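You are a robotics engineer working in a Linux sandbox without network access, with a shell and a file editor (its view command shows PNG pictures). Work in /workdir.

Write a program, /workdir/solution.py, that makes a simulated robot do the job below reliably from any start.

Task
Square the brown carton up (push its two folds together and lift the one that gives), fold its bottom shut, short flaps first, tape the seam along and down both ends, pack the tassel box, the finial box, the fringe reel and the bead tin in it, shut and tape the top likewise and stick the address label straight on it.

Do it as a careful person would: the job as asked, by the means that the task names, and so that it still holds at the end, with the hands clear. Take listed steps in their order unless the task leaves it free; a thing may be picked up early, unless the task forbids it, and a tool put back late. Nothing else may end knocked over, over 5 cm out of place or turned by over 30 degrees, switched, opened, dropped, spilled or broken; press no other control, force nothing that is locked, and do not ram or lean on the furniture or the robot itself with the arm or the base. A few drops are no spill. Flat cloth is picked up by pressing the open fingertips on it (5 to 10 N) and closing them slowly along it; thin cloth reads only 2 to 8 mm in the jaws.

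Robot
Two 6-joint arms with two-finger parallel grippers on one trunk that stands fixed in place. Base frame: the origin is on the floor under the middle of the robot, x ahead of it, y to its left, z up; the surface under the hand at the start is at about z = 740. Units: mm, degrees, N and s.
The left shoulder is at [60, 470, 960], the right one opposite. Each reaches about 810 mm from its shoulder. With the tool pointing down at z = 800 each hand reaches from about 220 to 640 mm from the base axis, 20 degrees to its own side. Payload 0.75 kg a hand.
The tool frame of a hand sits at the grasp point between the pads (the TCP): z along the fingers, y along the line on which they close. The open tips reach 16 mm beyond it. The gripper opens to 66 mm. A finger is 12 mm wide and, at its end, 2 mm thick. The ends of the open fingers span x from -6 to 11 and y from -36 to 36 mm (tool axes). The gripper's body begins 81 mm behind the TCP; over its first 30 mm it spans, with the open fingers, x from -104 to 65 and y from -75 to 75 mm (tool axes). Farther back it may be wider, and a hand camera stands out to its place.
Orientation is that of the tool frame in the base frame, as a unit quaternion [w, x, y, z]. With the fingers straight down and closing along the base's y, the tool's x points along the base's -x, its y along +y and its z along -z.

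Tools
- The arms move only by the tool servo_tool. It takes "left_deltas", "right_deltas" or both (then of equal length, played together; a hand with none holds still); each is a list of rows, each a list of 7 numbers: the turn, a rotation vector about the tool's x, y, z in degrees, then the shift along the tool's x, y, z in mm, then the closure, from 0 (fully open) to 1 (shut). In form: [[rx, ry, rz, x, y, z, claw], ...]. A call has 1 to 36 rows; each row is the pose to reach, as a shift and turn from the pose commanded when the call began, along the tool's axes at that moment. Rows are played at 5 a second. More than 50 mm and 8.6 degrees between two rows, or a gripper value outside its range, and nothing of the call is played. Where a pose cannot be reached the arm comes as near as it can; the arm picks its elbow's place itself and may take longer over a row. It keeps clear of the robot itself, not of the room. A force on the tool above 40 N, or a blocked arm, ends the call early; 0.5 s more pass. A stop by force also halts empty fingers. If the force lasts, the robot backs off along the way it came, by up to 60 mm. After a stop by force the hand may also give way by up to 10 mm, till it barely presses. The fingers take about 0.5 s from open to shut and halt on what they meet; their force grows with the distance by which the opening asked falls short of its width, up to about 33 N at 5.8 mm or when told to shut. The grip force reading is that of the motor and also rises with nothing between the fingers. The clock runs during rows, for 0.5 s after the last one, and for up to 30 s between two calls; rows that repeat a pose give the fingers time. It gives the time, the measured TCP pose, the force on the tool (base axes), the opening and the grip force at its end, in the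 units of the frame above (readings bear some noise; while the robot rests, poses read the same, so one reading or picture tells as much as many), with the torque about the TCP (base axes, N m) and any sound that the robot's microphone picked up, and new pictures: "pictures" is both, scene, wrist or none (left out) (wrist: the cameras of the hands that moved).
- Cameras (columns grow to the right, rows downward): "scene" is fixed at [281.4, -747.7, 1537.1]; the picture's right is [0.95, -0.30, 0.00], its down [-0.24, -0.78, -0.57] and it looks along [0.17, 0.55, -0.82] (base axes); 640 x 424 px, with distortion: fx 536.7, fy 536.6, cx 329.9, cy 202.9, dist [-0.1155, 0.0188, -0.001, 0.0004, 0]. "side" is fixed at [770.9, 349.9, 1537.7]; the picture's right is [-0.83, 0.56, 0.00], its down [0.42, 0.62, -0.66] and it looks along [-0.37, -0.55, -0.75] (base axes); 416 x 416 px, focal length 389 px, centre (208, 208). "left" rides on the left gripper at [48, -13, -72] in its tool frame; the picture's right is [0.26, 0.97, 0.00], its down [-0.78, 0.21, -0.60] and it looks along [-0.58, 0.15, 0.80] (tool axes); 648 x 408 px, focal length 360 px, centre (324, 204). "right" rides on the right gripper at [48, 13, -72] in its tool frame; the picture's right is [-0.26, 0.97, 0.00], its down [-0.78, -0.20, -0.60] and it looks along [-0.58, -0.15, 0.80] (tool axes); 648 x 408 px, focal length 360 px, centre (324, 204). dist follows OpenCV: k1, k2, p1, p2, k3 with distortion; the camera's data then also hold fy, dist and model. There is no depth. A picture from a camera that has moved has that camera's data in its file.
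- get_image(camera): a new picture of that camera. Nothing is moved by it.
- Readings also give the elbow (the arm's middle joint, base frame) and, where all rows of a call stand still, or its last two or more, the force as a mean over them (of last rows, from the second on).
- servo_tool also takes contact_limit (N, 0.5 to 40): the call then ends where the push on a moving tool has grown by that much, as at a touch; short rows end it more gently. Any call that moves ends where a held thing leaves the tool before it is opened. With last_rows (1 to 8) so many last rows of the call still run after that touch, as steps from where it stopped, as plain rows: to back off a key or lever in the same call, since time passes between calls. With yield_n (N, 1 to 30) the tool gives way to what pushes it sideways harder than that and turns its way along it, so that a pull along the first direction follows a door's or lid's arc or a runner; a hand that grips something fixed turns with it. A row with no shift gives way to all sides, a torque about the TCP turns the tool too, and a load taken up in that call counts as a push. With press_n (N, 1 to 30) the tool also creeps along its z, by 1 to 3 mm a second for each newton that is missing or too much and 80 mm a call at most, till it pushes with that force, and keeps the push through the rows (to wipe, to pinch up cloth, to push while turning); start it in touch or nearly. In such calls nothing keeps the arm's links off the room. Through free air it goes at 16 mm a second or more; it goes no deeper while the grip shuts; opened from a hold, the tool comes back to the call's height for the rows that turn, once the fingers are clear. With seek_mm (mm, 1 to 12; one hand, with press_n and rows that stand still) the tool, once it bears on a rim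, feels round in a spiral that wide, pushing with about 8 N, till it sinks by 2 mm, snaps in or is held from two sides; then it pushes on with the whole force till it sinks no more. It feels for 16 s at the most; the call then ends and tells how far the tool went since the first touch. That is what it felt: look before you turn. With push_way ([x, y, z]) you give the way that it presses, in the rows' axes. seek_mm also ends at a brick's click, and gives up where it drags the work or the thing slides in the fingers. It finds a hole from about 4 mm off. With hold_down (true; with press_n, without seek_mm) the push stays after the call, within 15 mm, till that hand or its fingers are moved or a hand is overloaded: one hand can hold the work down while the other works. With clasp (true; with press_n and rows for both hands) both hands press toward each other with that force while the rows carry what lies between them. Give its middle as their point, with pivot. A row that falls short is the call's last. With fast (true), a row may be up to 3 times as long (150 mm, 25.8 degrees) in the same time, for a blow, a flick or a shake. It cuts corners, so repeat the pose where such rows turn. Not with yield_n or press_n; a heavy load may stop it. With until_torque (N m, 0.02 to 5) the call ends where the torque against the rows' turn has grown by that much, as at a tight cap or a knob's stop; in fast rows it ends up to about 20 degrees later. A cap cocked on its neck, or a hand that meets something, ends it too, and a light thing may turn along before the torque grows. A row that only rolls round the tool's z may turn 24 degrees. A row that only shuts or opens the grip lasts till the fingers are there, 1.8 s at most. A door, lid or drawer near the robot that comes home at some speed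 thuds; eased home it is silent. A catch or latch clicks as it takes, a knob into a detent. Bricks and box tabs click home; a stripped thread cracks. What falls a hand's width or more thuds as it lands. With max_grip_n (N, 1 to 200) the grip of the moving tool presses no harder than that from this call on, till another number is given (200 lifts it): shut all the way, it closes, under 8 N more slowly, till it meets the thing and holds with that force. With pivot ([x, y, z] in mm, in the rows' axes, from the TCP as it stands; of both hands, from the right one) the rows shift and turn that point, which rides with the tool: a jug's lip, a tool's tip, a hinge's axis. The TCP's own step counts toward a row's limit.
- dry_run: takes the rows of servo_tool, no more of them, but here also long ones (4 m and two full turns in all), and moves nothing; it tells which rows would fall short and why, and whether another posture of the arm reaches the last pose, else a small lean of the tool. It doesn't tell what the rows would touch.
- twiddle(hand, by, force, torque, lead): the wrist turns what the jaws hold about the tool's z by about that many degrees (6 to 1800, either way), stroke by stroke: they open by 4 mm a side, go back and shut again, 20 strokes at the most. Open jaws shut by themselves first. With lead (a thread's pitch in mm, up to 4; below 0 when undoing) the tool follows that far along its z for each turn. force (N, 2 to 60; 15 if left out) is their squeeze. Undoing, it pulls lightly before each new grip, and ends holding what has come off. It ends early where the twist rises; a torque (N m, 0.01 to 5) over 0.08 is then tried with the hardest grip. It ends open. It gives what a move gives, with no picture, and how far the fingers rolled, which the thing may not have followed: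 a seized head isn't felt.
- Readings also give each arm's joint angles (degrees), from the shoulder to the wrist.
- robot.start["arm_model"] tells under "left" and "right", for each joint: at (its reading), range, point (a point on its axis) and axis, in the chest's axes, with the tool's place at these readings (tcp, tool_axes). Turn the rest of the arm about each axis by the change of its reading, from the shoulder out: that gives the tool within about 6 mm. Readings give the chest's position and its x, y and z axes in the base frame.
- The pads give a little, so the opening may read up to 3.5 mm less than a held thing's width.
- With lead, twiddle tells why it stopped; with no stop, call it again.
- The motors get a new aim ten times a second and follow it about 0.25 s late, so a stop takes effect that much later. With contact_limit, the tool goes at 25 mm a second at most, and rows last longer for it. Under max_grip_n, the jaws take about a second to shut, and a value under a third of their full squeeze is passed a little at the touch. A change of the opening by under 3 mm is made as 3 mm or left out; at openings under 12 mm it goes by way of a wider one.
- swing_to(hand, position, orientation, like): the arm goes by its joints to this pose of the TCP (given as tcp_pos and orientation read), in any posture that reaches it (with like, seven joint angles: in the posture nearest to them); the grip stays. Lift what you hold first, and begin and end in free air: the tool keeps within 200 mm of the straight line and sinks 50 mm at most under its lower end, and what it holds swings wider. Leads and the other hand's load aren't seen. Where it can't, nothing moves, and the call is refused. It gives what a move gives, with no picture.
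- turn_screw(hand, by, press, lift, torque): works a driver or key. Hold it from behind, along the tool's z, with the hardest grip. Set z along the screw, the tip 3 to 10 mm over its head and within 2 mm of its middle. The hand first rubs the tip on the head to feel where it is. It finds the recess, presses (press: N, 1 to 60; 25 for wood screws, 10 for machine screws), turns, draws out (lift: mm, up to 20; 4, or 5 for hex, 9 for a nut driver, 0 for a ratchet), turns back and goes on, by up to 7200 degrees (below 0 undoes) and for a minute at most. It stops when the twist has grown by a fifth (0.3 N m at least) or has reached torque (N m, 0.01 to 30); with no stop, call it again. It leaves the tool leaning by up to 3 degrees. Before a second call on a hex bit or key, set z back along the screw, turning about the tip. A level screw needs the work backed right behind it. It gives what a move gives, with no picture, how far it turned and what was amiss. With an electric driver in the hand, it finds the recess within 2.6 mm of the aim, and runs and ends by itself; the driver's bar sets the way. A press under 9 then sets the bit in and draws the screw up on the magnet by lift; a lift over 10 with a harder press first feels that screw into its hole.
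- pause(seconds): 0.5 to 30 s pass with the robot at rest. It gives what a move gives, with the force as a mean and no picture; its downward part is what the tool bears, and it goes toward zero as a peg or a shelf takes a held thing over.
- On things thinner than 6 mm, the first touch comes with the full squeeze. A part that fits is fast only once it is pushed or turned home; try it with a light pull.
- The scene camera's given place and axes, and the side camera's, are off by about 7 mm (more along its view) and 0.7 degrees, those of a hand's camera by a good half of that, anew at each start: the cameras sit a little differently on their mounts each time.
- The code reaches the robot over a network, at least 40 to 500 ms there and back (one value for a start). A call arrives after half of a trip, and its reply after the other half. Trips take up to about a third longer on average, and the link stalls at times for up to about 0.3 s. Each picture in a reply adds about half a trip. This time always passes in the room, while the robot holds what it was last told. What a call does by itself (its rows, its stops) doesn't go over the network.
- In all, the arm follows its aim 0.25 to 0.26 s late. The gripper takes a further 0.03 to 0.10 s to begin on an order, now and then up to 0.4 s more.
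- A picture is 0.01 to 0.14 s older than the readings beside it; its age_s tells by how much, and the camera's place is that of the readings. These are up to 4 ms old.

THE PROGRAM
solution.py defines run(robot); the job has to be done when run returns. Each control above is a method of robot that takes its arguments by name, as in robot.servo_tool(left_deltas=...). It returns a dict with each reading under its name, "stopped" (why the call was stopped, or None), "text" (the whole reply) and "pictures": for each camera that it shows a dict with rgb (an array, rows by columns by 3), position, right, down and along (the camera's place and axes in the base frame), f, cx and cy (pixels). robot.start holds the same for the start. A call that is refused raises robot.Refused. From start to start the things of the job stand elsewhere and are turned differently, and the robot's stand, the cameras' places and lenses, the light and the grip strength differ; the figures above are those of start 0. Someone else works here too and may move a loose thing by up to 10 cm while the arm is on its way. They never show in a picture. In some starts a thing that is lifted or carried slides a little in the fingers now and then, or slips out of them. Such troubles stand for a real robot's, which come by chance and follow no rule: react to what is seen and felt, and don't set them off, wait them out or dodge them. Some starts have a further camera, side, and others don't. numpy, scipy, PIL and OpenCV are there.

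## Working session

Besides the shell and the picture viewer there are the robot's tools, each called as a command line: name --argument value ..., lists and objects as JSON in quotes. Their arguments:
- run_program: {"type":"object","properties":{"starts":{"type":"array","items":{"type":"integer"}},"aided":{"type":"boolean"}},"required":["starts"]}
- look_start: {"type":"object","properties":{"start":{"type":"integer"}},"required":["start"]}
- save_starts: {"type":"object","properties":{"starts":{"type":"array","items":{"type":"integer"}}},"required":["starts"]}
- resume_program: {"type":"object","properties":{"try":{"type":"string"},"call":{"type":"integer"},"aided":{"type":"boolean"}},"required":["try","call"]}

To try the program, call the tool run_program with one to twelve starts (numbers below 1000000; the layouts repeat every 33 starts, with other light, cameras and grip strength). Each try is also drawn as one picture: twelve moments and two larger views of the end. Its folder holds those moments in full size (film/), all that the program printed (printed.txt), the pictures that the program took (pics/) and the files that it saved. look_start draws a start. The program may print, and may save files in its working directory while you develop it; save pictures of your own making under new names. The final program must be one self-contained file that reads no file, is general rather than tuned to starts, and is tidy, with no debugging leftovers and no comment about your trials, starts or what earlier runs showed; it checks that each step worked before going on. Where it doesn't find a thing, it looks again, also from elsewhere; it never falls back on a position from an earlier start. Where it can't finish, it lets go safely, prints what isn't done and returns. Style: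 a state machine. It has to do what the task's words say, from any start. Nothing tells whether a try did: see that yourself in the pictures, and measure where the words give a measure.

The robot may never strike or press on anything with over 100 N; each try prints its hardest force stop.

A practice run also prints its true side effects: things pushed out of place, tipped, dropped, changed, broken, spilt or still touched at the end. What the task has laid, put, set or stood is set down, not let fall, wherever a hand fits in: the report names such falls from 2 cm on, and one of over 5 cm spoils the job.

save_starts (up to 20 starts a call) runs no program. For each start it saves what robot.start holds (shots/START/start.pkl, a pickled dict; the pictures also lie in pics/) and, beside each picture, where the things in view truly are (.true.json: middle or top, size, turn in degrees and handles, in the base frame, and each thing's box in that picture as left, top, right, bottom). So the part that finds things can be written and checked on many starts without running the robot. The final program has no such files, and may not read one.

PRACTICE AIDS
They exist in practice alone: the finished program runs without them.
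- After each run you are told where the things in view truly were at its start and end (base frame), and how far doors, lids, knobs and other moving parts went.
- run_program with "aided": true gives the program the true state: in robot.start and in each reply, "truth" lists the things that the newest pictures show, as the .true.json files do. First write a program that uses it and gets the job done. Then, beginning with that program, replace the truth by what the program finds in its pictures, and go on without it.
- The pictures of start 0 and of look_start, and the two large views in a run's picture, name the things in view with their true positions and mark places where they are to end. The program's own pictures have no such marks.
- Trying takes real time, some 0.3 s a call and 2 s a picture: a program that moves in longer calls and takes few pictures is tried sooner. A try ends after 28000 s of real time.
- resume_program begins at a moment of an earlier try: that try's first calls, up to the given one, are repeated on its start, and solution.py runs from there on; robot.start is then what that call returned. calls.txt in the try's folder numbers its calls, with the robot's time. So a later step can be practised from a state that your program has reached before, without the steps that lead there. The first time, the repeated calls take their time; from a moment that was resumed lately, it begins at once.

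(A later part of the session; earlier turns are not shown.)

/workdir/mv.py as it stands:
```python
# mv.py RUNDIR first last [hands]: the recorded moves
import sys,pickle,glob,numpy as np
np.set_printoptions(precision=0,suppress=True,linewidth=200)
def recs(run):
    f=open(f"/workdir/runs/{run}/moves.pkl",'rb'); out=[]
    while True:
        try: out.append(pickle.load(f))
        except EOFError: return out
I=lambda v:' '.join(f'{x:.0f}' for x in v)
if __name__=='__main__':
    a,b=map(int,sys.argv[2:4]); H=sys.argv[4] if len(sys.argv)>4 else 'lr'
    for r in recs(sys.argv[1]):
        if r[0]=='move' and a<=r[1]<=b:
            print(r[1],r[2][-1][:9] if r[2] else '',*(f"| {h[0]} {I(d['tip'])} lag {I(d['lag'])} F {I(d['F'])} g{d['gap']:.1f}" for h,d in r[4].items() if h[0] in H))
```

```bash
cd /workdir && sed -n 1,16p runs/092_start156/log.txt | cut -c1-160; python3 mv.py 092_start156 24 34 l | cut -c1-200; grep "==" runs/092_start153/log.txt | tr '\n' ';' | cut -c1-1500; grep -h "job is done\|Not done" runs/092_*/log.txt | wc -l; cat dev/fin.py
```

```text
[0] == survey bottom t=0
[23]    calibrated cpu16 {'carton': None, 'label': None, 'tape gun': None, 'tassel box': None, 'fringe reel': None, 'finial box': None, 'bead tin': None}
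[23] == make_room bottom t=34
[26]    see tassel box [324.1  65.6 173.1] off None  cpu0.0 
[28] make_room: a fingertip has met something on its way down to the tassel box
[33] == make_room bottom t=67
[35]    see tassel box [308.2 119.5  -5.9] off None  cpu0.6 
[37]    see tassel box [308.8 120.2  -6.9] off None  cpu0.0 
[46] == make_room bottom t=89
[48]    see tassel box [425.8 271.5 -30.3] off None  cpu0.0 
[48]    see finial box [345.3 221.2 135.7] off None  cpu0.0 
[50]    see fringe reel [456.6 129.8   0. ] off None  cpu0.0 
[50]    see bead tin [511.6 226.7  -0. ] off None  cpu0.1 
[50] == draw_near bottom t=95
[53] == draw_near bottom t=104
[53] == make_room bottom t=104
24  | l 446 247 948 lag -1 2 2 F 6 -2 -1 g65.9
25 hover | l 325 66 810 lag -1 -0 0 F -4 9 3 g65.9
27 pick | l 323 59 772 lag -1 -7 15 F -6 6 22 g65.9
28 pick | l 322 65 808 lag -2 -1 -2 F -2 -0 -6 g65.9
29  | l 317 66 826 lag 0 1 -2 F 1 -1 -5 g65.9
30  | l 315 66 984 lag -2 1 -2 F 3 -7 -1 g65.9
32  | l 315 66 985 lag -0 -0 1 F -1 3 -2 g65.9
34 hover | l 326 65 812 lag 2 -1 2 F -4 5 4 g65.9
[0] == survey bottom t=0;[23] == make_room bottom t=41;[35] == make_room bottom t=84;[46] == make_room bottom t=106;[50] == draw_near bottom t=112;[53] == draw_near bottom t=121;[53] == make_room bottom t=121;[60] == draw_near bottom t=131;[60] == square_up bottom t=131;[66] == square_up bottom t=157;[76] == square_up bottom t=185;[79] == stand_up bottom t=189;[82] == stand_up bottom t=207;[85] == fold_short bottom t=215;[92] == fold_long bottom t=243;[109] == tape bottom t=303;[147] == put_gun_back bottom t=405;[154] == check_tape bottom t=428;[162] == tape bottom t=448;[203] == put_gun_back bottom t=554;[210] == check_tape bottom t=577;[216] == turn_over bottom t=590;[229] == turn_over bottom t=638;[232] == pack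 top t=644;[248] == pack top t=696;[264] == pack top t=730;[278] == pack top t=761;[292] == pack top t=792;[292] == fold_short top t=792;[302] == fold_long top t=817;[321] == tape top t=873;[360] == put_gun_back top t=975;[367] == check_tape top t=997;[372] == peel_label top t=1009;[379] == lay_label top t=1028;[389] == check_label top t=1058;
12
# fin.py OUT RUN.. : of a sources-only try, the last tape checks of bottom and top (left view, end view) and the last look at the label
import sys,glob,os,cv2,numpy as np
rows=[]
for run in sys.argv[2:]:
    P=sorted((int(os.path.basename(p)[:3]),os.path.basename(p)[4:-4],p) for p in glob.glob(f'/workdir/runs/{run}/pics/*.png') if not os.path.basename(p).startswith('000'))
    T=[(P[i],P[i+2]) for i in range(len(P)-3) if P[i][0]>120 and [p[1] for p in P[i:i+4]]==['left','right','right','left'] and P[i+1][0]==P[i][0]+1 and P[i+2][0]-P[i+1][0]<=5]
    print(run,[t[0][0] for t in T])
    ims=[]
    for p in (*T[0],*T[-1],P[-2]):
        im=cv2.imread(p[2])[20:340,150:500]; im=cv2.resize(im,(306,280),interpolation=cv2.INTER_AREA); cv2.putText(im,f'{run[9:]}:{p[0]}',(4,14),0,.5,(255,255,0),1); ims.append(im)
    rows.append(np.hstack(ims))
cv2.imwrite(f'/workdir/v/{sys.argv[1]}.png',np.vstack(rows))
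```

```bash
cd /workdir && python3 dev/fin.py f1 092_start152 092_start153 092_start159 092_start156
```

```text
092_start152 [194, 418]
092_start153 [256, 421]
092_start159 [251, 416]
092_start156 [219, 386]
```

View /workdir/v/f1.png

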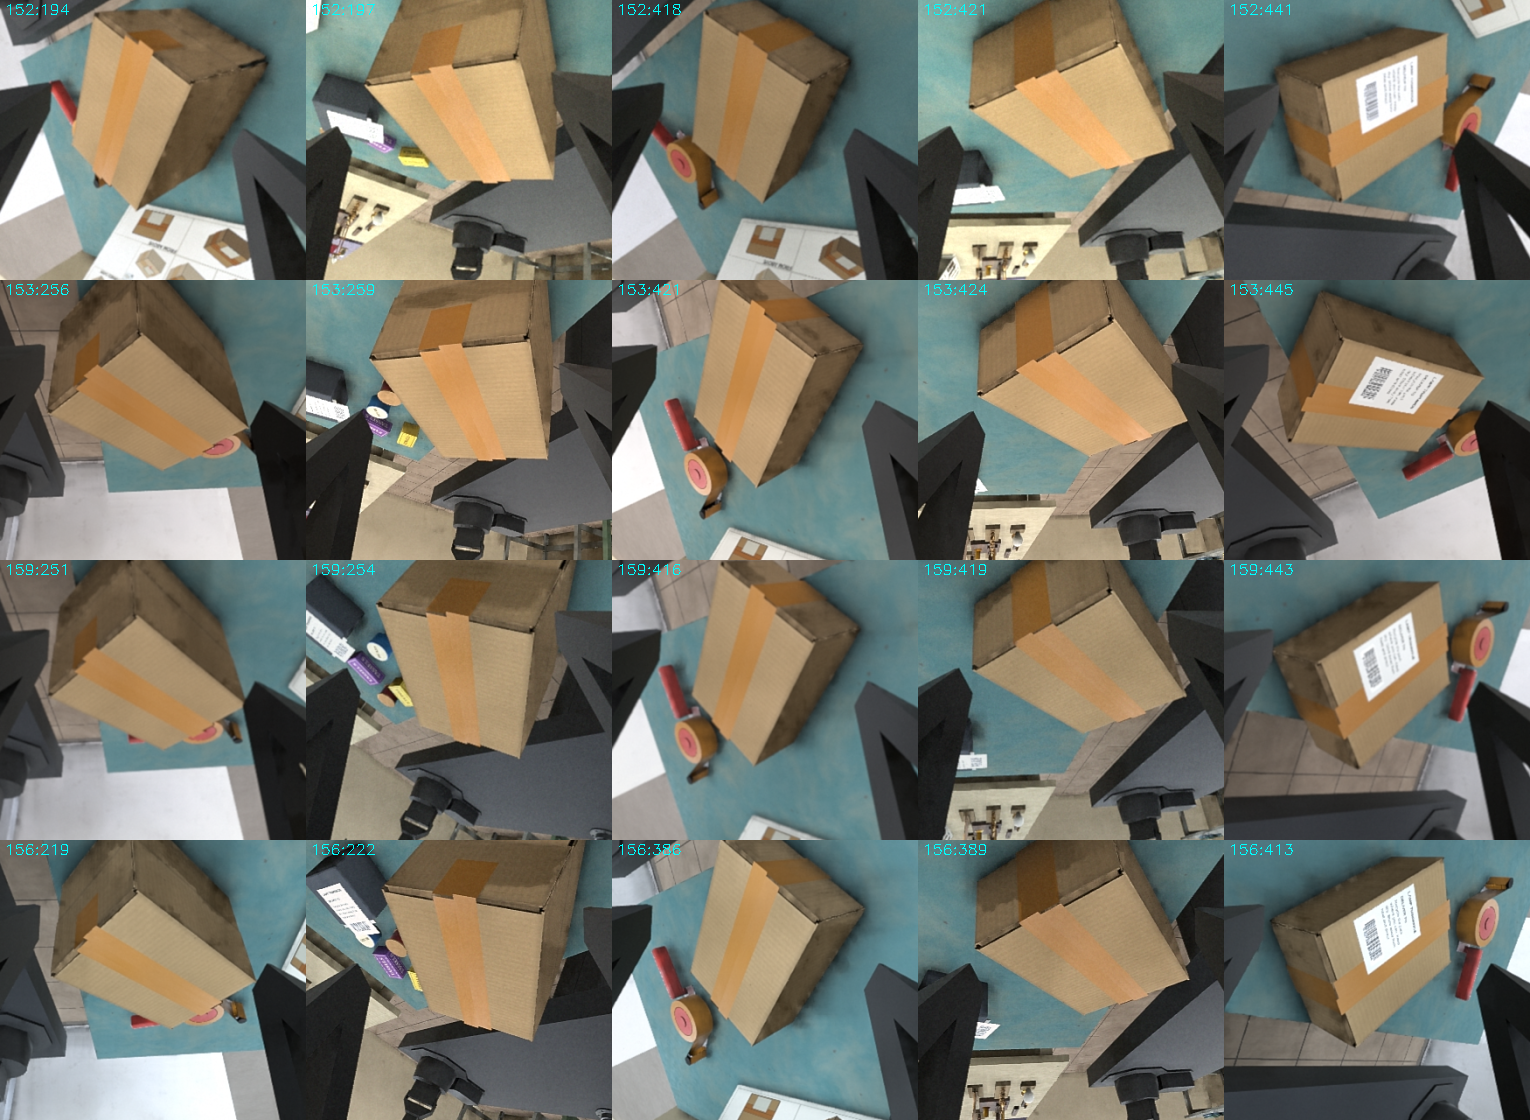

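run_program --starts '[161,162,163,164,165,166,167,168,169,170,171,172]'

```text
start 161: the program ran to its end; ended at 971 s after 374 calls; force stops 0; side effects: none; picture: runs/093_start161/film.png
truly, at the start (base frame, mm): brown carton middle [480.0, -251.0, 742.0], turned -94.0 degrees; tassel box middle [322.0, -16.0, 755.0], turned -108.0 degrees; brown carton inside top [435.0, -248.0, 828.0], turned -94.0 degrees; finial box middle [421.0, 93.0, 757.0], turned -32.0 degrees; fringe reel middle [488.0, -47.0, 759.0], turned -94.0 degrees; bead tin middle [423.0, 197.0, 757.0], turned -37.0 degrees; address label middle [516.0, 68.0, 815.0], turned -86.0 degrees; label feeder middle [542.0, 70.0, 777.0], turned -86.0 degrees; brown carton front bottom flap middle [386.0, -245.0, 742.0], turned to 0.0 degrees (shut 90.0, open 0.0); brown carton left bottom flap middle [392.0, -210.0, 749.0], turned to 0.0 degrees (shut 90.0, open 0.0); brown carton back bottom flap middle [375.0, -414.0, 752.0], turned to 0.0 degrees (shut 90.0, open 0.0); brown carton left wall middle [482.0, -216.0, 749.0], turned to 2.0 degrees (shut 90.0, open 0.0); brown carton back wall middle [469.0, -421.0, 752.0], turned to 178.0 degrees (shut 90.0, open 0.0); brown carton right bottom flap middle [376.0, -450.0, 745.0], turned to -0.0 degrees (shut 90.0, open 0.0); brown carton right wall middle [466.0, -456.0, 745.0], turned to 2.0 degrees (shut 90.0, open 0.0); brown carton left top flap middle [572.0, -222.0, 749.0], turned to 0.0 degrees (shut 90.0, open 0.0)
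truly, at the end (base frame, mm): brown carton middle [458.0, -102.0, 792.0], turned -43.0 degrees; tassel box middle [437.0, -130.0, 762.0], turned -45.0 degrees; brown carton inside top [399.0, -166.0, 748.0], turned -43.0 degrees; finial box middle [374.0, -191.0, 763.0], turned -42.0 degrees; fringe reel middle [428.0, -130.0, 796.0], turned -152.0 degrees; bead tin middle [369.0, -192.0, 797.0], turned -53.0 degrees; address label middle [418.0, -128.0, 845.0], turned -133.0 degrees; brown carton right top flap middle [455.0, -217.0, 839.0], turned to 90.3 degrees (shut 90.0, open 0.0); brown carton back top flap middle [365.0, -194.0, 843.0], turned to 90.3 degrees (shut 90.0, open 0.0); brown carton back wall middle [335.0, -225.0, 792.0], turned to 88.3 degrees (shut 90.0, open 0.0); brown carton right wall middle [485.0, -247.0, 792.0], turned to 91.7 degrees (shut 90.0, open 0.0); brown carton front top flap middle [428.0, -134.0, 843.0], turned to 90.3 degrees (shut 90.0, open 0.0); brown carton left top flap middle [338.0, -111.0, 837.0], turned to 92.4 degrees (shut 90.0, open 0.0); brown carton back bottom flap middle [365.0, -194.0, 742.0], turned to 90.0 degrees (shut 90.0, open 0.0); red tape gun middle [543.0, -666.0, 769.0], turned -10.0 degrees; label feeder middle [542.0, 70.0, 777.0], turned -86.0 degrees
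truly, parts that move: brown carton front bottom flap turns from 90 (shut) to 0 (open) degrees: 0 at the start, 0 to 90.3 on the way, 90 at the end; brown carton left bottom flap turns from 90 (shut) to 0 (open) degrees: 0 at the start, 0 to 167.4 on the way, 89.7 at the end; brown carton back bottom flap turns from 90 (shut) to 0 (open) degrees: 0 at the start, 0 to 90.3 on the way, 90 at the end; brown carton left wall turns from 90 (shut) to 0 (open) degrees: 2 at the start, 2 to 135 on the way, 91.7 at the end; brown carton back wall turns from 90 (shut) to 0 (open) degrees: 178 at the start, 45 to 178 on the way, 88.3 at the end; brown carton right bottom flap turns from 90 (shut) to 0 (open) degrees: -0 at the start, -0 to 159.1 on the way, 89.7 at the end; brown carton right wall turns from 90 (shut) to 0 (open) degrees: 2 at the start, 2 to 135 on the way, 91.7 at the end; brown carton left top flap turns from 90 (shut) to 0 (open) degrees: 0 at the start, 0 to 167.7 on the way, 92.4 at the end

start 162: the program ran to its end; ended at 843 s after 345 calls; force stops 0; side effects: none; picture: runs/093_start162/film.png
truly, at the start (base frame, mm): brown carton middle [507.0, -43.0, 742.0], turned -97.0 degrees; tassel box middle [316.0, 107.0, 755.0], turned 5.0 degrees; brown carton inside top [462.0, -38.0, 828.0], turned -97.0 degrees; finial box middle [303.0, 250.0, 757.0], turned 81.0 degrees; fringe reel middle [420.0, 164.0, 759.0], turned -91.0 degrees; bead tin middle [430.0, 266.0, 757.0], turned 97.0 degrees; address label middle [525.0, 174.0, 815.0], turned -89.0 degrees; brown carton front bottom flap middle [414.0, -32.0, 742.0], turned to 0.0 degrees (shut 90.0, open 0.0); brown carton left bottom flap middle [422.0, 3.0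, 749.0], turned to 0.0 degrees (shut 90.0, open 0.0); brown carton back bottom flap middle [392.0, -200.0, 752.0], turned to 0.0 degrees (shut 90.0, open 0.0); brown carton right bottom flap middle [392.0, -236.0, 745.0], turned to -0.0 degrees (shut 90.0, open 0.0); brown carton left wall middle [511.0, -9.0, 749.0], turned to 2.0 degrees (shut 90.0, open 0.0); label feeder middle [551.0, 174.0, 777.0], turned -89.0 degrees; brown carton back wall middle [485.0, -212.0, 752.0], turned to 178.0 degrees (shut 90.0, open 0.0); brown carton right wall middle [481.0, -247.0, 745.0], turned to 2.0 degrees (shut 90.0, open 0.0); brown carton left top flap middle [600.0, -20.0, 749.0], turned to 0.0 degrees (shut 90.0, open 0.0)
truly, at the end (base frame, mm): brown carton middle [451.0, -101.0, 792.0], turned -47.0 degrees; tassel box middle [419.0, -129.0, 762.0], turned -50.0 degrees; brown carton inside top [388.0, -161.0, 748.0], turned -47.0 degrees; finial box middle [360.0, -184.0, 764.0], turned 132.0 degrees; fringe reel middle [422.0, -124.0, 796.0], turned -30.0 degrees; bead tin middle [361.0, -182.0, 799.0], turned 79.0 degrees; address label middle [409.0, -121.0, 845.0], turned -137.0 degrees; brown carton right top flap middle [441.0, -215.0, 839.0], turned to 90.0 degrees (shut 90.0, open 0.0); red tape gun middle [451.0, -535.0, 769.0], turned -17.0 degrees; brown carton back top flap middle [353.0, -187.0, 843.0], turned to 90.3 degrees (shut 90.0, open 0.0); brown carton back wall middle [322.0, -217.0, 792.0], turned to 88.4 degrees (shut 90.0, open 0.0); brown carton right wall middle [470.0, -248.0, 792.0], turned to 91.6 degrees (shut 90.0, open 0.0); label feeder middle [551.0, 174.0, 777.0], turned -89.0 degrees; brown carton front top flap middle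 [420.0, -131.0, 843.0], turned to 90.3 degrees (shut 90.0, open 0.0); brown carton right bottom flap middle [441.0, -215.0, 745.0], turned to 89.7 degrees (shut 90.0, open 0.0); brown carton left top flap middle [332.0, -102.0, 838.0], turned to 91.6 degrees (shut 90.0, open 0.0)
truly, parts that move: brown carton front bottom flap turns from 90 (shut) to 0 (open) degrees: 0 at the start, 0 to 90.3 on the way, 90 at the end; brown carton left bottom flap turns from 90 (shut) to 0 (open) degrees: 0 at the start, 0 to 167.7 on the way, 89.7 at the end; brown carton back bottom flap turns from 90 (shut) to 0 (open) degrees: 0 at the start, 0 to 90.3 on the way, 90 at the end; brown carton right bottom flap turns from 90 (shut) to 0 (open) degrees: -0 at the start, -0 to 159.4 on the way, 89.7 at the end; brown carton left wall turns from 90 (shut) to 0 (open) degrees: 2 at the start, 2 to 135 on the way, 91.6 at the end; brown carton back wall turns from 90 (shut) to 0 (open) degrees: 178 at the start, 45 to 178 on the way, 88.4 at the end; brown carton right wall turns from 90 (shut) to 0 (open) degrees: 2 at the start, 2 to 135 on the way, 91.6 at the end; brown carton left top flap turns from 90 (shut) to 0 (open) degrees: 0 at the start, 0 to 167.4 on the way, 91.6 at the end

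start 163: the program ran to its end; ended at 840 s after 340 calls; force stops 0; side effects: none; picture: runs/093_start163/film.png
truly, at the start (base frame, mm): brown carton middle [428.0, -144.0, 742.0], turned -85.0 degrees; tassel box middle [311.0, 47.0, 755.0], turned -23.0 degrees; brown carton inside top [383.0, -148.0, 828.0], turned -85.0 degrees; finial box middle [301.0, 194.0, 757.0], turned -118.0 degrees; fringe reel middle [439.0, 64.0, 759.0], turned -104.0 degrees; bead tin middle [424.0, 171.0, 757.0], turned 61.0 degrees; address label middle [544.0, 152.0, 815.0], turned -117.0 degrees; brown carton left bottom flap middle [335.0, -117.0, 749.0], turned to 0.0 degrees (shut 90.0, open 0.0); brown carton front bottom flap middle [334.0, -152.0, 742.0], turned to 0.0 degrees (shut 90.0, open 0.0); brown carton left wall middle [425.0, -109.0, 749.0], turned to 2.0 degrees (shut 90.0, open 0.0); brown carton back bottom flap middle [349.0, -321.0, 752.0], turned to 0.0 degrees (shut 90.0, open 0.0); brown carton left top flap middle [514.0, -101.0, 749.0], turned to 0.0 degrees (shut 90.0, open 0.0); brown carton front top flap middle [521.0, -136.0, 742.0], turned to 0.0 degrees (shut 90.0, open 0.0); brown carton back wall middle [442.0, -313.0, 752.0], turned to 178.0 degrees (shut 90.0, open 0.0); brown carton right bottom flap middle [356.0, -356.0, 745.0], turned to -0.0 degrees (shut 90.0, open 0.0); brown carton back top flap middle [536.0, -305.0, 752.0], turned to 0.0 degrees (shut 90.0, open 0.0)
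truly, at the end (base frame, mm): brown carton middle [454.0, -104.0, 792.0], turned -44.0 degrees; tassel box middle [426.0, -137.0, 762.0], turned -47.0 degrees; brown carton inside top [393.0, -166.0, 748.0], turned -44.0 degrees; finial box middle [367.0, -192.0, 763.0], turned -43.0 degrees; fringe reel middle [426.0, -133.0, 796.0], turned -101.0 degrees; bead tin middle [362.0, -192.0, 797.0], turned 63.0 degrees; address label middle [412.0, -130.0, 845.0], turned -134.0 degrees; brown carton right top flap middle [449.0, -219.0, 839.0], turned to 90.0 degrees (shut 90.0, open 0.0); brown carton back top flap middle [359.0, -195.0, 843.0], turned to 90.3 degrees (shut 90.0, open 0.0); brown carton back wall middle [329.0, -226.0, 792.0], turned to 88.6 degrees (shut 90.0, open 0.0); brown carton right wall middle [479.0, -250.0, 792.0], turned to 91.4 degrees (shut 90.0, open 0.0); red tape gun middle [515.0, -568.0, 769.0], turned 2.0 degrees; brown carton front top flap middle [423.0, -135.0, 843.0], turned to 90.3 degrees (shut 90.0, open 0.0); label feeder middle [567.0, 141.0, 777.0], turned -117.0 degrees; brown carton right bottom flap middle [449.0, -219.0, 745.0], turned to 89.7 degrees (shut 90.0, open 0.0); brown carton left top flap middle [334.0, -111.0, 838.0], turned to 91.6 degrees (shut 90.0, open 0.0)
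truly, parts that move: brown carton left bottom flap turns from 90 (shut) to 0 (open) degrees: 0 at the start, 0 to 167.5 on the way, 89.7 at the end; brown carton front bottom flap turns from 90 (shut) to 0 (open) degrees: 0 at the start, 0 to 90.3 on the way, 90 at the end; brown carton left wall turns from 90 (shut) to 0 (open) degrees: 2 at the start, 2 to 135 on the way, 91.4 at the end; brown carton back bottom flap turns from 90 (shut) to 0 (open) degrees: 0 at the start, 0 to 90.3 on the way, 90 at the end; brown carton left top flap turns from 90 (shut) to 0 (open) degrees: 0 at the start, 0 to 167.2 on the way, 91.6 at the end; brown carton front top flap turns from 90 (shut) to 0 (open) degrees: 0 at the start, 0 to 90.3 on the way, 90.3 at the end; brown carton back wall turns from 90 (shut) to 0 (open) degrees: 178 at the start, 45 to 178 on the way, 88.6 at the end; brown carton right bottom flap turns from 90 (shut) to 0 (open) degrees: -0 at the start, -0 to 159 on the way, 89.7 at the end

start 164: the program ran to its end; ended at 875 s after 398 calls; force stops 0; side effects: none; picture: runs/093_start164/film.png
truly, at the start (base frame, mm): brown carton middle [469.0, -81.0, 742.0], turned -73.0 degrees; tassel box middle [358.0, 126.0, 755.0], turned -145.0 degrees; brown carton inside top [426.0, -93.0, 828.0], turned -73.0 degrees; finial box middle [412.0, 263.0, 757.0], turned 36.0 degrees; fringe reel middle [462.0, 103.0, 759.0], turned 85.0 degrees; bead tin middle [556.0, 188.0, 757.0], turned -138.0 degrees; address label middle [643.0, 112.0, 815.0], turned -89.0 degrees; brown carton left bottom flap middle [373.0, -73.0, 749.0], turned to 0.0 degrees (shut 90.0, open 0.0); brown carton front bottom flap middle [379.0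, -107.0, 742.0], turned to 0.0 degrees (shut 90.0, open 0.0); brown carton left wall middle [459.0, -47.0, 749.0], turned to 2.0 degrees (shut 90.0, open 0.0); brown carton back bottom flap middle [427.0, -270.0, 752.0], turned to 0.0 degrees (shut 90.0, open 0.0); brown carton left top flap middle [545.0, -21.0, 749.0], turned to 0.0 degrees (shut 90.0, open 0.0); brown carton right bottom flap middle [441.0, -303.0, 745.0], turned to -0.0 degrees (shut 90.0, open 0.0); brown carton front top flap middle [559.0, -54.0, 742.0], turned to 0.0 degrees (shut 90.0, open 0.0); brown carton back wall middle [517.0, -244.0, 752.0], turned to 178.0 degrees (shut 90.0, open 0.0); label feeder middle [669.0, 112.0, 777.0], turned -89.0 degrees
truly, at the end (base frame, mm): brown carton middle [455.0, -99.0, 792.0], turned -41.0 degrees; tassel box middle [420.0, -133.0, 762.0], turned 138.0 degrees; brown carton inside top [398.0, -165.0, 748.0], turned -41.0 degrees; finial box middle [372.0, -191.0, 763.0], turned -44.0 degrees; fringe reel middle [424.0, -129.0, 796.0], turned 95.0 degrees; bead tin middle [372.0, -193.0, 797.0], turned -148.0 degrees; address label middle [413.0, -128.0, 845.0], turned -131.0 degrees; brown carton back top flap middle [366.0, -195.0, 843.0], turned to 90.3 degrees (shut 90.0, open 0.0); brown carton right top flap middle [456.0, -215.0, 839.0], turned to 90.0 degrees (shut 90.0, open 0.0); red tape gun middle [492.0, -505.0, 769.0], turned -18.0 degrees; brown carton back wall middle [337.0, -227.0, 792.0], turned to 88.7 degrees (shut 90.0, open 0.0); brown carton right wall middle [488.0, -244.0, 792.0], turned to 91.3 degrees (shut 90.0, open 0.0); brown carton front top flap middle [426.0, -132.0, 843.0], turned to 90.3 degrees (shut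 90.0, open 0.0); brown carton left top flap middle [336.0, -112.0, 838.0], turned to 91.4 degrees (shut 90.0, open 0.0); brown carton back bottom flap middle [366.0, -195.0, 742.0], turned to 90.0 degrees (shut 90.0, open 0.0)
truly, parts that move: brown carton left bottom flap turns from 90 (shut) to 0 (open) degrees: 0 at the start, 0 to 167.4 on the way, 89.7 at the end; brown carton front bottom flap turns from 90 (shut) to 0 (open) degrees: 0 at the start, 0 to 90.3 on the way, 90 at the end; brown carton left wall turns from 90 (shut) to 0 (open) degrees: 2 at the start, 2 to 135 on the way, 91.3 at the end; brown carton back bottom flap turns from 90 (shut) to 0 (open) degrees: 0 at the start, 0 to 90.3 on the way, 90 at the end; brown carton left top flap turns from 90 (shut) to 0 (open) degrees: 0 at the start, 0 to 167.5 on the way, 91.4 at the end; brown carton right bottom flap turns from 90 (shut) to 0 (open) degrees: -0 at the start, -0 to 158.9 on the way, 89.7 at the end; brown carton front top flap turns from 90 (shut) to 0 (open) degrees: 0 at the start, 0 to 90.3 on the way, 90.3 at the end; brown carton back wall turns from 90 (shut) to 0 (open) degrees: 178 at the start, 45 to 178 on the way, 88.7 at the end

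start 165: the program ran to its end; ended at 886 s after 388 calls; force stops 0; side effects: none; picture: runs/093_start165/film.png
truly, at the start (base frame, mm): brown carton middle [435.0, -215.0, 742.0], turned -90.0 degrees; tassel box middle [320.0, -10.0, 755.0], turned -2.0 degrees; brown carton inside top [390.0, -215.0, 828.0], turned -90.0 degrees; finial box middle [403.0, 46.0, 757.0], turned 93.0 degrees; fringe reel middle [416.0, -36.0, 759.0], turned -8.0 degrees; bead tin middle [416.0, 168.0, 757.0], turned 120.0 degrees; address label middle [540.0, 30.0, 815.0], turned -90.0 degrees; brown carton left bottom flap middle [345.0, -180.0, 749.0], turned to 0.0 degrees (shut 90.0, open 0.0); brown carton front bottom flap middle [341.0, -215.0, 742.0], turned to 0.0 degrees (shut 90.0, open 0.0); brown carton left wall middle [435.0, -180.0, 749.0], turned to 2.0 degrees (shut 90.0, open 0.0); brown carton back bottom flap middle [341.0, -385.0, 752.0], turned to 0.0 degrees (shut 90.0, open 0.0); brown carton left top flap middle [525.0, -180.0, 749.0], turned to 0.0 degrees (shut 90.0, open 0.0); brown carton back wall middle [435.0, -385.0, 752.0], turned to 178.0 degrees (shut 90.0, open 0.0); brown carton front top flap middle [529.0, -215.0, 742.0], turned to 0.0 degrees (shut 90.0, open 0.0); brown carton right bottom flap middle [345.0, -420.0, 745.0], turned to -0.0 degrees (shut 90.0, open 0.0); brown carton back top flap middle [529.0, -385.0, 752.0], turned to 0.0 degrees (shut 90.0, open 0.0)
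truly, at the end (base frame, mm): brown carton middle [453.0, -102.0, 792.0], turned -47.0 degrees; tassel box middle [419.0, -135.0, 762.0], turned -49.0 degrees; brown carton inside top [389.0, -161.0, 748.0], turned -47.0 degrees; finial box middle [360.0, -186.0, 763.0], turned 131.0 degrees; fringe reel middle [424.0, -129.0, 796.0], turned 2.0 degrees; address label middle [409.0, -125.0, 845.0], turned -137.0 degrees; brown carton right top flap middle [441.0, -217.0, 839.0], turned to 90.0 degrees (shut 90.0, open 0.0); brown carton back top flap middle [354.0, -187.0, 843.0], turned to 90.3 degrees (shut 90.0, open 0.0); brown carton right wall middle [470.0, -249.0, 792.0], turned to 91.2 degrees (shut 90.0, open 0.0); brown carton back wall middle [322.0, -217.0, 792.0], turned to 88.8 degrees (shut 90.0, open 0.0); red tape gun middle [471.0, -633.0, 769.0], turned 5.0 degrees; brown carton front top flap middle [421.0, -131.0, 843.0], turned to 90.3 degrees (shut 90.0, open 0.0); brown carton right bottom flap middle [441.0, -217.0, 745.0], turned to 89.7 degrees (shut 90.0, open 0.0); brown carton left top flap middle [334.0, -102.0, 838.0], turned to 91.4 degrees (shut 90.0, open 0.0); brown carton back bottom flap middle [354.0, -187.0, 742.0], turned to 90.0 degrees (shut 90.0, open 0.0)
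truly, parts that move: brown carton left bottom flap turns from 90 (shut) to 0 (open) degrees: 0 at the start, 0 to 167.7 on the way, 89.7 at the end; brown carton front bottom flap turns from 90 (shut) to 0 (open) degrees: 0 at the start, 0 to 90.3 on the way, 90 at the end; brown carton left wall turns from 90 (shut) to 0 (open) degrees: 2 at the start, 2 to 135 on the way, 91.2 at the end; brown carton back bottom flap turns from 90 (shut) to 0 (open) degrees: 0 at the start, 0 to 90.3 on the way, 90 at the end; brown carton left top flap turns from 90 (shut) to 0 (open) degrees: 0 at the start, 0 to 167.6 on the way, 91.4 at the end; brown carton back wall turns from 90 (shut) to 0 (open) degrees: 178 at the start, 45 to 178 on the way, 88.8 at the end; brown carton front top flap turns from 90 (shut) to 0 (open) degrees: 0 at the start, 0 to 90.3 on the way, 90.3 at the end; brown carton right bottom flap turns from 90 (shut) to 0 (open) degrees: -0 at the start, -0 to 158.9 on the way, 89.7 at the end

start 166: the program ran to its end; ended at 972 s after 377 calls; force stops 0; side effects: none; picture: runs/093_start166/film.png
truly, at the start (base frame, mm): brown carton middle [485.0, -115.0, 742.0], turned -90.0 degrees; tassel box middle [329.0, 63.0, 755.0], turned 105.0 degrees; brown carton inside top [440.0, -115.0, 828.0], turned -90.0 degrees; finial box middle [423.0, 146.0, 757.0], turned -171.0 degrees; fringe reel middle [537.0, 74.0, 759.0], turned 151.0 degrees; bead tin middle [382.0, 258.0, 757.0], turned -120.0 degrees; address label middle [531.0, 193.0, 815.0], turned -78.0 degrees; brown carton left bottom flap middle [395.0, -80.0, 749.0], turned to 0.0 degrees (shut 90.0, open 0.0); brown carton front bottom flap middle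 [391.0, -115.0, 742.0], turned to 0.0 degrees (shut 90.0, open 0.0); label feeder middle [556.0, 198.0, 777.0], turned -78.0 degrees; brown carton left wall middle [485.0, -80.0, 749.0], turned to 2.0 degrees (shut 90.0, open 0.0); brown carton back bottom flap middle [391.0, -285.0, 752.0], turned to 0.0 degrees (shut 90.0, open 0.0); brown carton back wall middle [485.0, -285.0, 752.0], turned to 178.0 degrees (shut 90.0, open 0.0); brown carton left top flap middle [575.0, -80.0, 749.0], turned to 0.0 degrees (shut 90.0, open 0.0); brown carton front top flap middle [579.0, -115.0, 742.0], turned to 0.0 degrees (shut 90.0, open 0.0); brown carton back top flap middle [579.0, -285.0, 752.0], turned to 0.0 degrees (shut 90.0, open 0.0)
truly, at the end (base frame, mm): brown carton middle [448.0, -94.0, 792.0], turned -44.0 degrees; tassel box middle [413.0, -125.0, 762.0], turned 137.0 degrees; brown carton inside top [387.0, -156.0, 748.0], turned -44.0 degrees; finial box middle [359.0, -183.0, 763.0], turned 136.0 degrees; fringe reel middle [418.0, -119.0, 796.0], turned 80.0 degrees; address label middle [403.0, -118.0, 845.0], turned -135.0 degrees; brown carton right top flap middle [443.0, -208.0, 839.0], turned to 90.1 degrees (shut 90.0, open 0.0); brown carton back top flap middle [353.0, -184.0, 843.0], turned to 90.3 degrees (shut 90.0, open 0.0); brown carton back wall middle [323.0, -216.0, 792.0], turned to 88.4 degrees (shut 90.0, open 0.0); brown carton right wall middle [473.0, -239.0, 792.0], turned to 91.6 degrees (shut 90.0, open 0.0); label feeder middle [556.0, 198.0, 777.0], turned -78.0 degrees; red tape gun middle [565.0, -474.0, 769.0], turned 4.0 degrees; brown carton front top flap middle [418.0, -125.0, 843.0], turned to 90.3 degrees (shut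 90.0, open 0.0); brown carton left top flap middle [328.0, -101.0, 838.0], turned to 92.0 degrees (shut 90.0, open 0.0); brown carton back bottom flap middle [353.0, -184.0, 742.0], turned to 90.0 degrees (shut 90.0, open 0.0)
truly, parts that move: brown carton left bottom flap turns from 90 (shut) to 0 (open) degrees: 0 at the start, 0 to 167.7 on the way, 89.7 at the end; brown carton front bottom flap turns from 90 (shut) to 0 (open) degrees: 0 at the start, -1.5 to 90.3 on the way, 90 at the end; brown carton left wall turns from 90 (shut) to 0 (open) degrees: 2 at the start, 2 to 135 on the way, 91.6 at the end; brown carton back bottom flap turns from 90 (shut) to 0 (open) degrees: 0 at the start, -1.5 to 90.3 on the way, 90 at the end; brown carton back wall turns from 90 (shut) to 0 (open) degrees: 178 at the start, 45 to 178 on the way, 88.4 at the end; brown carton left top flap turns from 90 (shut) to 0 (open) degrees: 0 at the start, 0 to 167.5 on the way, 92 at the end; brown carton front top flap turns from 90 (shut) to 0 (open) degrees: 0 at the start, 0 to 90.3 on the way, 90.3 at the end; brown carton back top flap turns from 90 (shut) to 0 (open) degrees: 0 at the start, -5.9 to 90.4 on the way, 90.3 at the end

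start 167: the program ran to its end; ended at 991 s after 368 calls; force stops 0; side effects: none; picture: runs/093_start167/film.png
truly, at the start (base frame, mm): brown carton middle [504.0, -187.0, 742.0], turned -100.0 degrees; tassel box middle [284.0, 7.0, 755.0], turned 96.0 degrees; brown carton inside top [460.0, -179.0, 828.0], turned -100.0 degrees; finial box middle [383.0, 15.0, 757.0], turned -130.0 degrees; fringe reel middle [376.0, 285.0, 759.0], turned -137.0 degrees; bead tin middle [343.0, 122.0, 757.0], turned 140.0 degrees; address label middle [510.0, 84.0, 815.0], turned -111.0 degrees; brown carton back wall middle [475.0, -354.0, 752.0], turned to 178.0 degrees (shut 90.0, open 0.0); brown carton back bottom flap middle [382.0, -338.0, 752.0], turned to 0.0 degrees (shut 90.0, open 0.0); brown carton back top flap middle [567.0, -370.0, 752.0], turned to 0.0 degrees (shut 90.0, open 0.0); brown carton front bottom flap middle [412.0, -170.0, 742.0], turned to 0.0 degrees (shut 90.0, open 0.0); brown carton left wall middle [510.0, -152.0, 749.0], turned to 2.0 degrees (shut 90.0, open 0.0); brown carton left bottom flap middle [422.0, -137.0, 749.0], turned to 0.0 degrees (shut 90.0, open 0.0); brown carton front top flap middle [597.0, -203.0, 742.0], turned to 0.0 degrees (shut 90.0, open 0.0); brown carton left top flap middle [599.0, -168.0, 749.0], turned to 0.0 degrees (shut 90.0, open 0.0); leaflet middle [749.0, -199.0, 873.0], turned -93.0 degrees
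truly, at the end (base frame, mm): brown carton middle [444.0, -95.0, 792.0], turned -48.0 degrees; tassel box middle [410.0, -127.0, 762.0], turned 130.0 degrees; brown carton inside top [380.0, -153.0, 748.0], turned -48.0 degrees; finial box middle [351.0, -177.0, 763.0], turned 134.0 degrees; fringe reel middle [412.0, -121.0, 796.0], turned -125.0 degrees; bead tin middle [349.0, -178.0, 797.0], turned 136.0 degrees; address label middle [399.0, -118.0, 845.0], turned -138.0 degrees; brown carton right top flap middle [431.0, -208.0, 839.0], turned to 90.0 degrees (shut 90.0, open 0.0); brown carton back top flap middle [343.0, -178.0, 843.0], turned to 90.3 degrees (shut 90.0, open 0.0); brown carton right wall middle [459.0, -242.0, 792.0], turned to 91.9 degrees (shut 90.0, open 0.0); brown carton back wall middle [311.0, -207.0, 792.0], turned to 88.1 degrees (shut 90.0, open 0.0); red tape gun middle [506.0, -567.0, 769.0], turned -21.0 degrees; brown carton front top flap middle [412.0, -124.0, 843.0], turned to 90.3 degrees (shut 90.0, open 0.0); brown carton left top flap middle [324.0, -94.0, 837.0], turned to 92.2 degrees (shut 90.0, open 0.0); brown carton back bottom flap middle [343.0, -178.0, 742.0], turned to 90.0 degrees (shut 90.0, open 0.0); label feeder middle [534.0, 74.0, 777.0], turned -111.0 degrees
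truly, parts that move: brown carton back wall turns from 90 (shut) to 0 (open) degrees: 178 at the start, 45 to 178 on the way, 88.1 at the end; brown carton back bottom flap turns from 90 (shut) to 0 (open) degrees: 0 at the start, 0 to 90.3 on the way, 90 at the end; brown carton back top flap turns from 90 (shut) to 0 (open) degrees: 0 at the start, -4.1 to 90.3 on the way, 90.3 at the end; brown carton front bottom flap turns from 90 (shut) to 0 (open) degrees: 0 at the start, 0 to 90.3 on the way, 90 at the end; brown carton left wall turns from 90 (shut) to 0 (open) degrees: 2 at the start, 2 to 135 on the way, 91.9 at the end; brown carton left bottom flap turns from 90 (shut) to 0 (open) degrees: 0 at the start, 0 to 167.4 on the way, 89.7 at the end; brown carton front top flap turns from 90 (shut) to 0 (open) degrees: 0 at the start, 0 to 90.3 on the way, 90.3 at the end; brown carton left top flap turns from 90 (shut) to 0 (open) degrees: 0 at the start, 0 to 167.1 on the way, 92.2 at the end

start 168: the program ran to its end; ended at 900 s after 355 calls; force stops 0; side effects: none; picture: runs/093_start168/film.png
truly, at the start (base frame, mm): brown carton middle [386.0, -198.0, 742.0], turned -74.0 degrees; tassel box middle [387.0, 141.0, 755.0], turned 95.0 degrees; brown carton inside top [343.0, -211.0, 828.0], turned -74.0 degrees; finial box middle [305.0, 8.0, 757.0], turned -101.0 degrees; fringe reel middle [281.0, 139.0, 759.0], turned 21.0 degrees; bead tin middle [426.0, 31.0, 757.0], turned 106.0 degrees; address label middle [524.0, 100.0, 815.0], turned -82.0 degrees; brown carton left wall middle [376.0, -164.0, 749.0], turned to 2.0 degrees (shut 90.0, open 0.0); brown carton left bottom flap middle [290.0, -190.0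, 749.0], turned to 0.0 degrees (shut 90.0, open 0.0); brown carton front bottom flap middle [296.0, -224.0, 742.0], turned to 0.0 degrees (shut 90.0, open 0.0); brown carton left top flap middle [462.0, -139.0, 749.0], turned to 0.0 degrees (shut 90.0, open 0.0); brown carton front top flap middle [476.0, -172.0, 742.0], turned to 0.0 degrees (shut 90.0, open 0.0); brown carton back wall middle [434.0, -361.0, 752.0], turned to 178.0 degrees (shut 90.0, open 0.0); brown carton back bottom flap middle [344.0, -387.0, 752.0], turned to 0.0 degrees (shut 90.0, open 0.0); brown carton right bottom flap middle [357.0, -420.0, 745.0], turned to -0.0 degrees (shut 90.0, open 0.0); brown carton back top flap middle [524.0, -335.0, 752.0], turned to 0.0 degrees (shut 90.0, open 0.0)
truly, at the end (base frame, mm): brown carton middle [453.0, -100.0, 792.0], turned -47.0 degrees; tassel box middle [420.0, -131.0, 762.0], turned 129.0 degrees; brown carton inside top [390.0, -160.0, 748.0], turned -47.0 degrees; finial box middle [363.0, -183.0, 763.0], turned -46.0 degrees; fringe reel middle [428.0, -127.0, 796.0], turned 62.0 degrees; bead tin middle [362.0, -180.0, 797.0], turned 89.0 degrees; address label middle [412.0, -122.0, 845.0], turned -137.0 degrees; brown carton right top flap middle [443.0, -214.0, 839.0], turned to 90.0 degrees (shut 90.0, open 0.0); brown carton back top flap middle [354.0, -186.0, 843.0], turned to 90.3 degrees (shut 90.0, open 0.0); brown carton right wall middle [471.0, -247.0, 792.0], turned to 91.7 degrees (shut 90.0, open 0.0); brown carton back wall middle [323.0, -215.0, 792.0], turned to 88.3 degrees (shut 90.0, open 0.0); brown carton front top flap middle [421.0, -130.0, 843.0], turned to 90.3 degrees (shut 90.0, open 0.0); red tape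 gun middle [495.0, -642.0, 769.0], turned -3.0 degrees; brown carton right bottom flap middle [443.0, -214.0, 745.0], turned to 89.7 degrees (shut 90.0, open 0.0); label feeder middle [550.0, 103.0, 777.0], turned -82.0 degrees; brown carton left top flap middle [333.0, -101.0, 838.0], turned to 92.1 degrees (shut 90.0, open 0.0)
truly, parts that move: brown carton left wall turns from 90 (shut) to 0 (open) degrees: 2 at the start, 2 to 135 on the way, 91.7 at the end; brown carton left bottom flap turns from 90 (shut) to 0 (open) degrees: 0 at the start, 0 to 167.5 on the way, 89.7 at the end; brown carton front bottom flap turns from 90 (shut) to 0 (open) degrees: 0 at the start, 0 to 90.3 on the way, 90 at the end; brown carton left top flap turns from 90 (shut) to 0 (open) degrees: 0 at the start, 0 to 167.8 on the way, 92.1 at the end; brown carton front top flap turns from 90 (shut) to 0 (open) degrees: 0 at the start, 0 to 90.3 on the way, 90.3 at the end; brown carton back wall turns from 90 (shut) to 0 (open) degrees: 178 at the start, 45 to 178 on the way, 88.3 at the end; brown carton back bottom flap turns from 90 (shut) to 0 (open) degrees: 0 at the start, 0 to 90.3 on the way, 90 at the end; brown carton right bottom flap turns from 90 (shut) to 0 (open) degrees: -0 at the start, -0 to 159.2 on the way, 89.7 at the end

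start 169: the program ran to its end; ended at 912 s after 373 calls; force stops 0; side effects: none; picture: runs/093_start169/film.png
truly, at the start (base frame, mm): brown carton middle [484.0, -269.0, 742.0], turned -79.0 degrees; tassel box middle [321.0, -124.0, 755.0], turned -1.0 degrees; brown carton inside top [440.0, -277.0, 828.0], turned -79.0 degrees; finial box middle [307.0, 62.0, 757.0], turned 97.0 degrees; fringe reel middle [505.0, 170.0, 759.0], turned -1.0 degrees; bead tin middle [411.0, 60.0, 757.0], turned 74.0 degrees; address label middle [515.0, 11.0, 815.0], turned -87.0 degrees; brown carton left bottom flap middle [389.0, -251.0, 749.0], turned to 0.0 degrees (shut 90.0, open 0.0); brown carton front bottom flap middle [391.0, -286.0, 742.0], turned to 0.0 degrees (shut 90.0, open 0.0); brown carton left wall middle [477.0, -235.0, 749.0], turned to 2.0 degrees (shut 90.0, open 0.0); brown carton back bottom flap middle [422.0, -453.0, 752.0], turned to 0.0 degrees (shut 90.0, open 0.0); label feeder middle [541.0, 13.0, 777.0], turned -87.0 degrees; brown carton back wall middle [515.0, -436.0, 752.0], turned to 178.0 degrees (shut 90.0, open 0.0); brown carton left top flap middle [566.0, -218.0, 749.0], turned to 0.0 degrees (shut 90.0, open 0.0); brown carton front top flap middle [576.0, -252.0, 742.0], turned to 0.0 degrees (shut 90.0, open 0.0); brown carton right bottom flap middle [433.0, -487.0, 745.0], turned to -0.0 degrees (shut 90.0, open 0.0)
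truly, at the end (base frame, mm): brown carton middle [457.0, -94.0, 792.0], turned -44.0 degrees; tassel box middle [427.0, -127.0, 762.0], turned 131.0 degrees; brown carton inside top [396.0, -156.0, 748.0], turned -44.0 degrees; finial box middle [369.0, -182.0, 763.0], turned 136.0 degrees; fringe reel middle [426.0, -124.0, 796.0], turned -18.0 degrees; bead tin middle [364.0, -182.0, 797.0], turned 30.0 degrees; address label middle [419.0, -117.0, 845.0], turned -134.0 degrees; brown carton right top flap middle [451.0, -208.0, 839.0], turned to 90.0 degrees (shut 90.0, open 0.0); brown carton back top flap middle [362.0, -184.0, 843.0], turned to 90.3 degrees (shut 90.0, open 0.0); brown carton back wall middle [332.0, -215.0, 792.0], turned to 88.5 degrees (shut 90.0, open 0.0); brown carton right wall middle [481.0, -239.0, 792.0], turned to 91.5 degrees (shut 90.0, open 0.0); brown carton front top flap middle [426.0, -125.0, 843.0], turned to 90.3 degrees (shut 90.0, open 0.0); brown carton left top flap middle [337.0, -100.0, 838.0], turned to 91.5 degrees (shut 90.0, open 0.0); red tape gun middle [529.0, -670.0, 769.0], turned 24.0 degrees; brown carton back bottom flap middle [362.0, -184.0, 742.0], turned to 90.0 degrees (shut 90.0, open 0.0); pale spindle middle [460.0, 754.0, 791.0], turned -90.0 degrees
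truly, parts that move: brown carton left bottom flap turns from 90 (shut) to 0 (open) degrees: 0 at the start, 0 to 167.3 on the way, 89.7 at the end; brown carton front bottom flap turns from 90 (shut) to 0 (open) degrees: 0 at the start, 0 to 90.3 on the way, 90 at the end; brown carton left wall turns from 90 (shut) to 0 (open) degrees: 2 at the start, 2 to 135 on the way, 91.5 at the end; brown carton back bottom flap turns from 90 (shut) to 0 (open) degrees: 0 at the start, 0 to 90.3 on the way, 90 at the end; brown carton back wall turns from 90 (shut) to 0 (open) degrees: 178 at the start, 45 to 178 on the way, 88.5 at the end; brown carton left top flap turns from 90 (shut) to 0 (open) degrees: 0 at the start, 0 to 167.1 on the way, 91.5 at the end; brown carton front top flap turns from 90 (shut) to 0 (open) degrees: 0 at the start, 0 to 90.3 on the way, 90.3 at the end; brown carton right bottom flap turns from 90 (shut) to 0 (open) degrees: -0 at the start, -0 to 159.3 on the way, 89.7 at the end

start 170: the program ran to its end; ended at 968 s after 424 calls; force stops 0; side effects: none; picture: runs/093_start170/film.png
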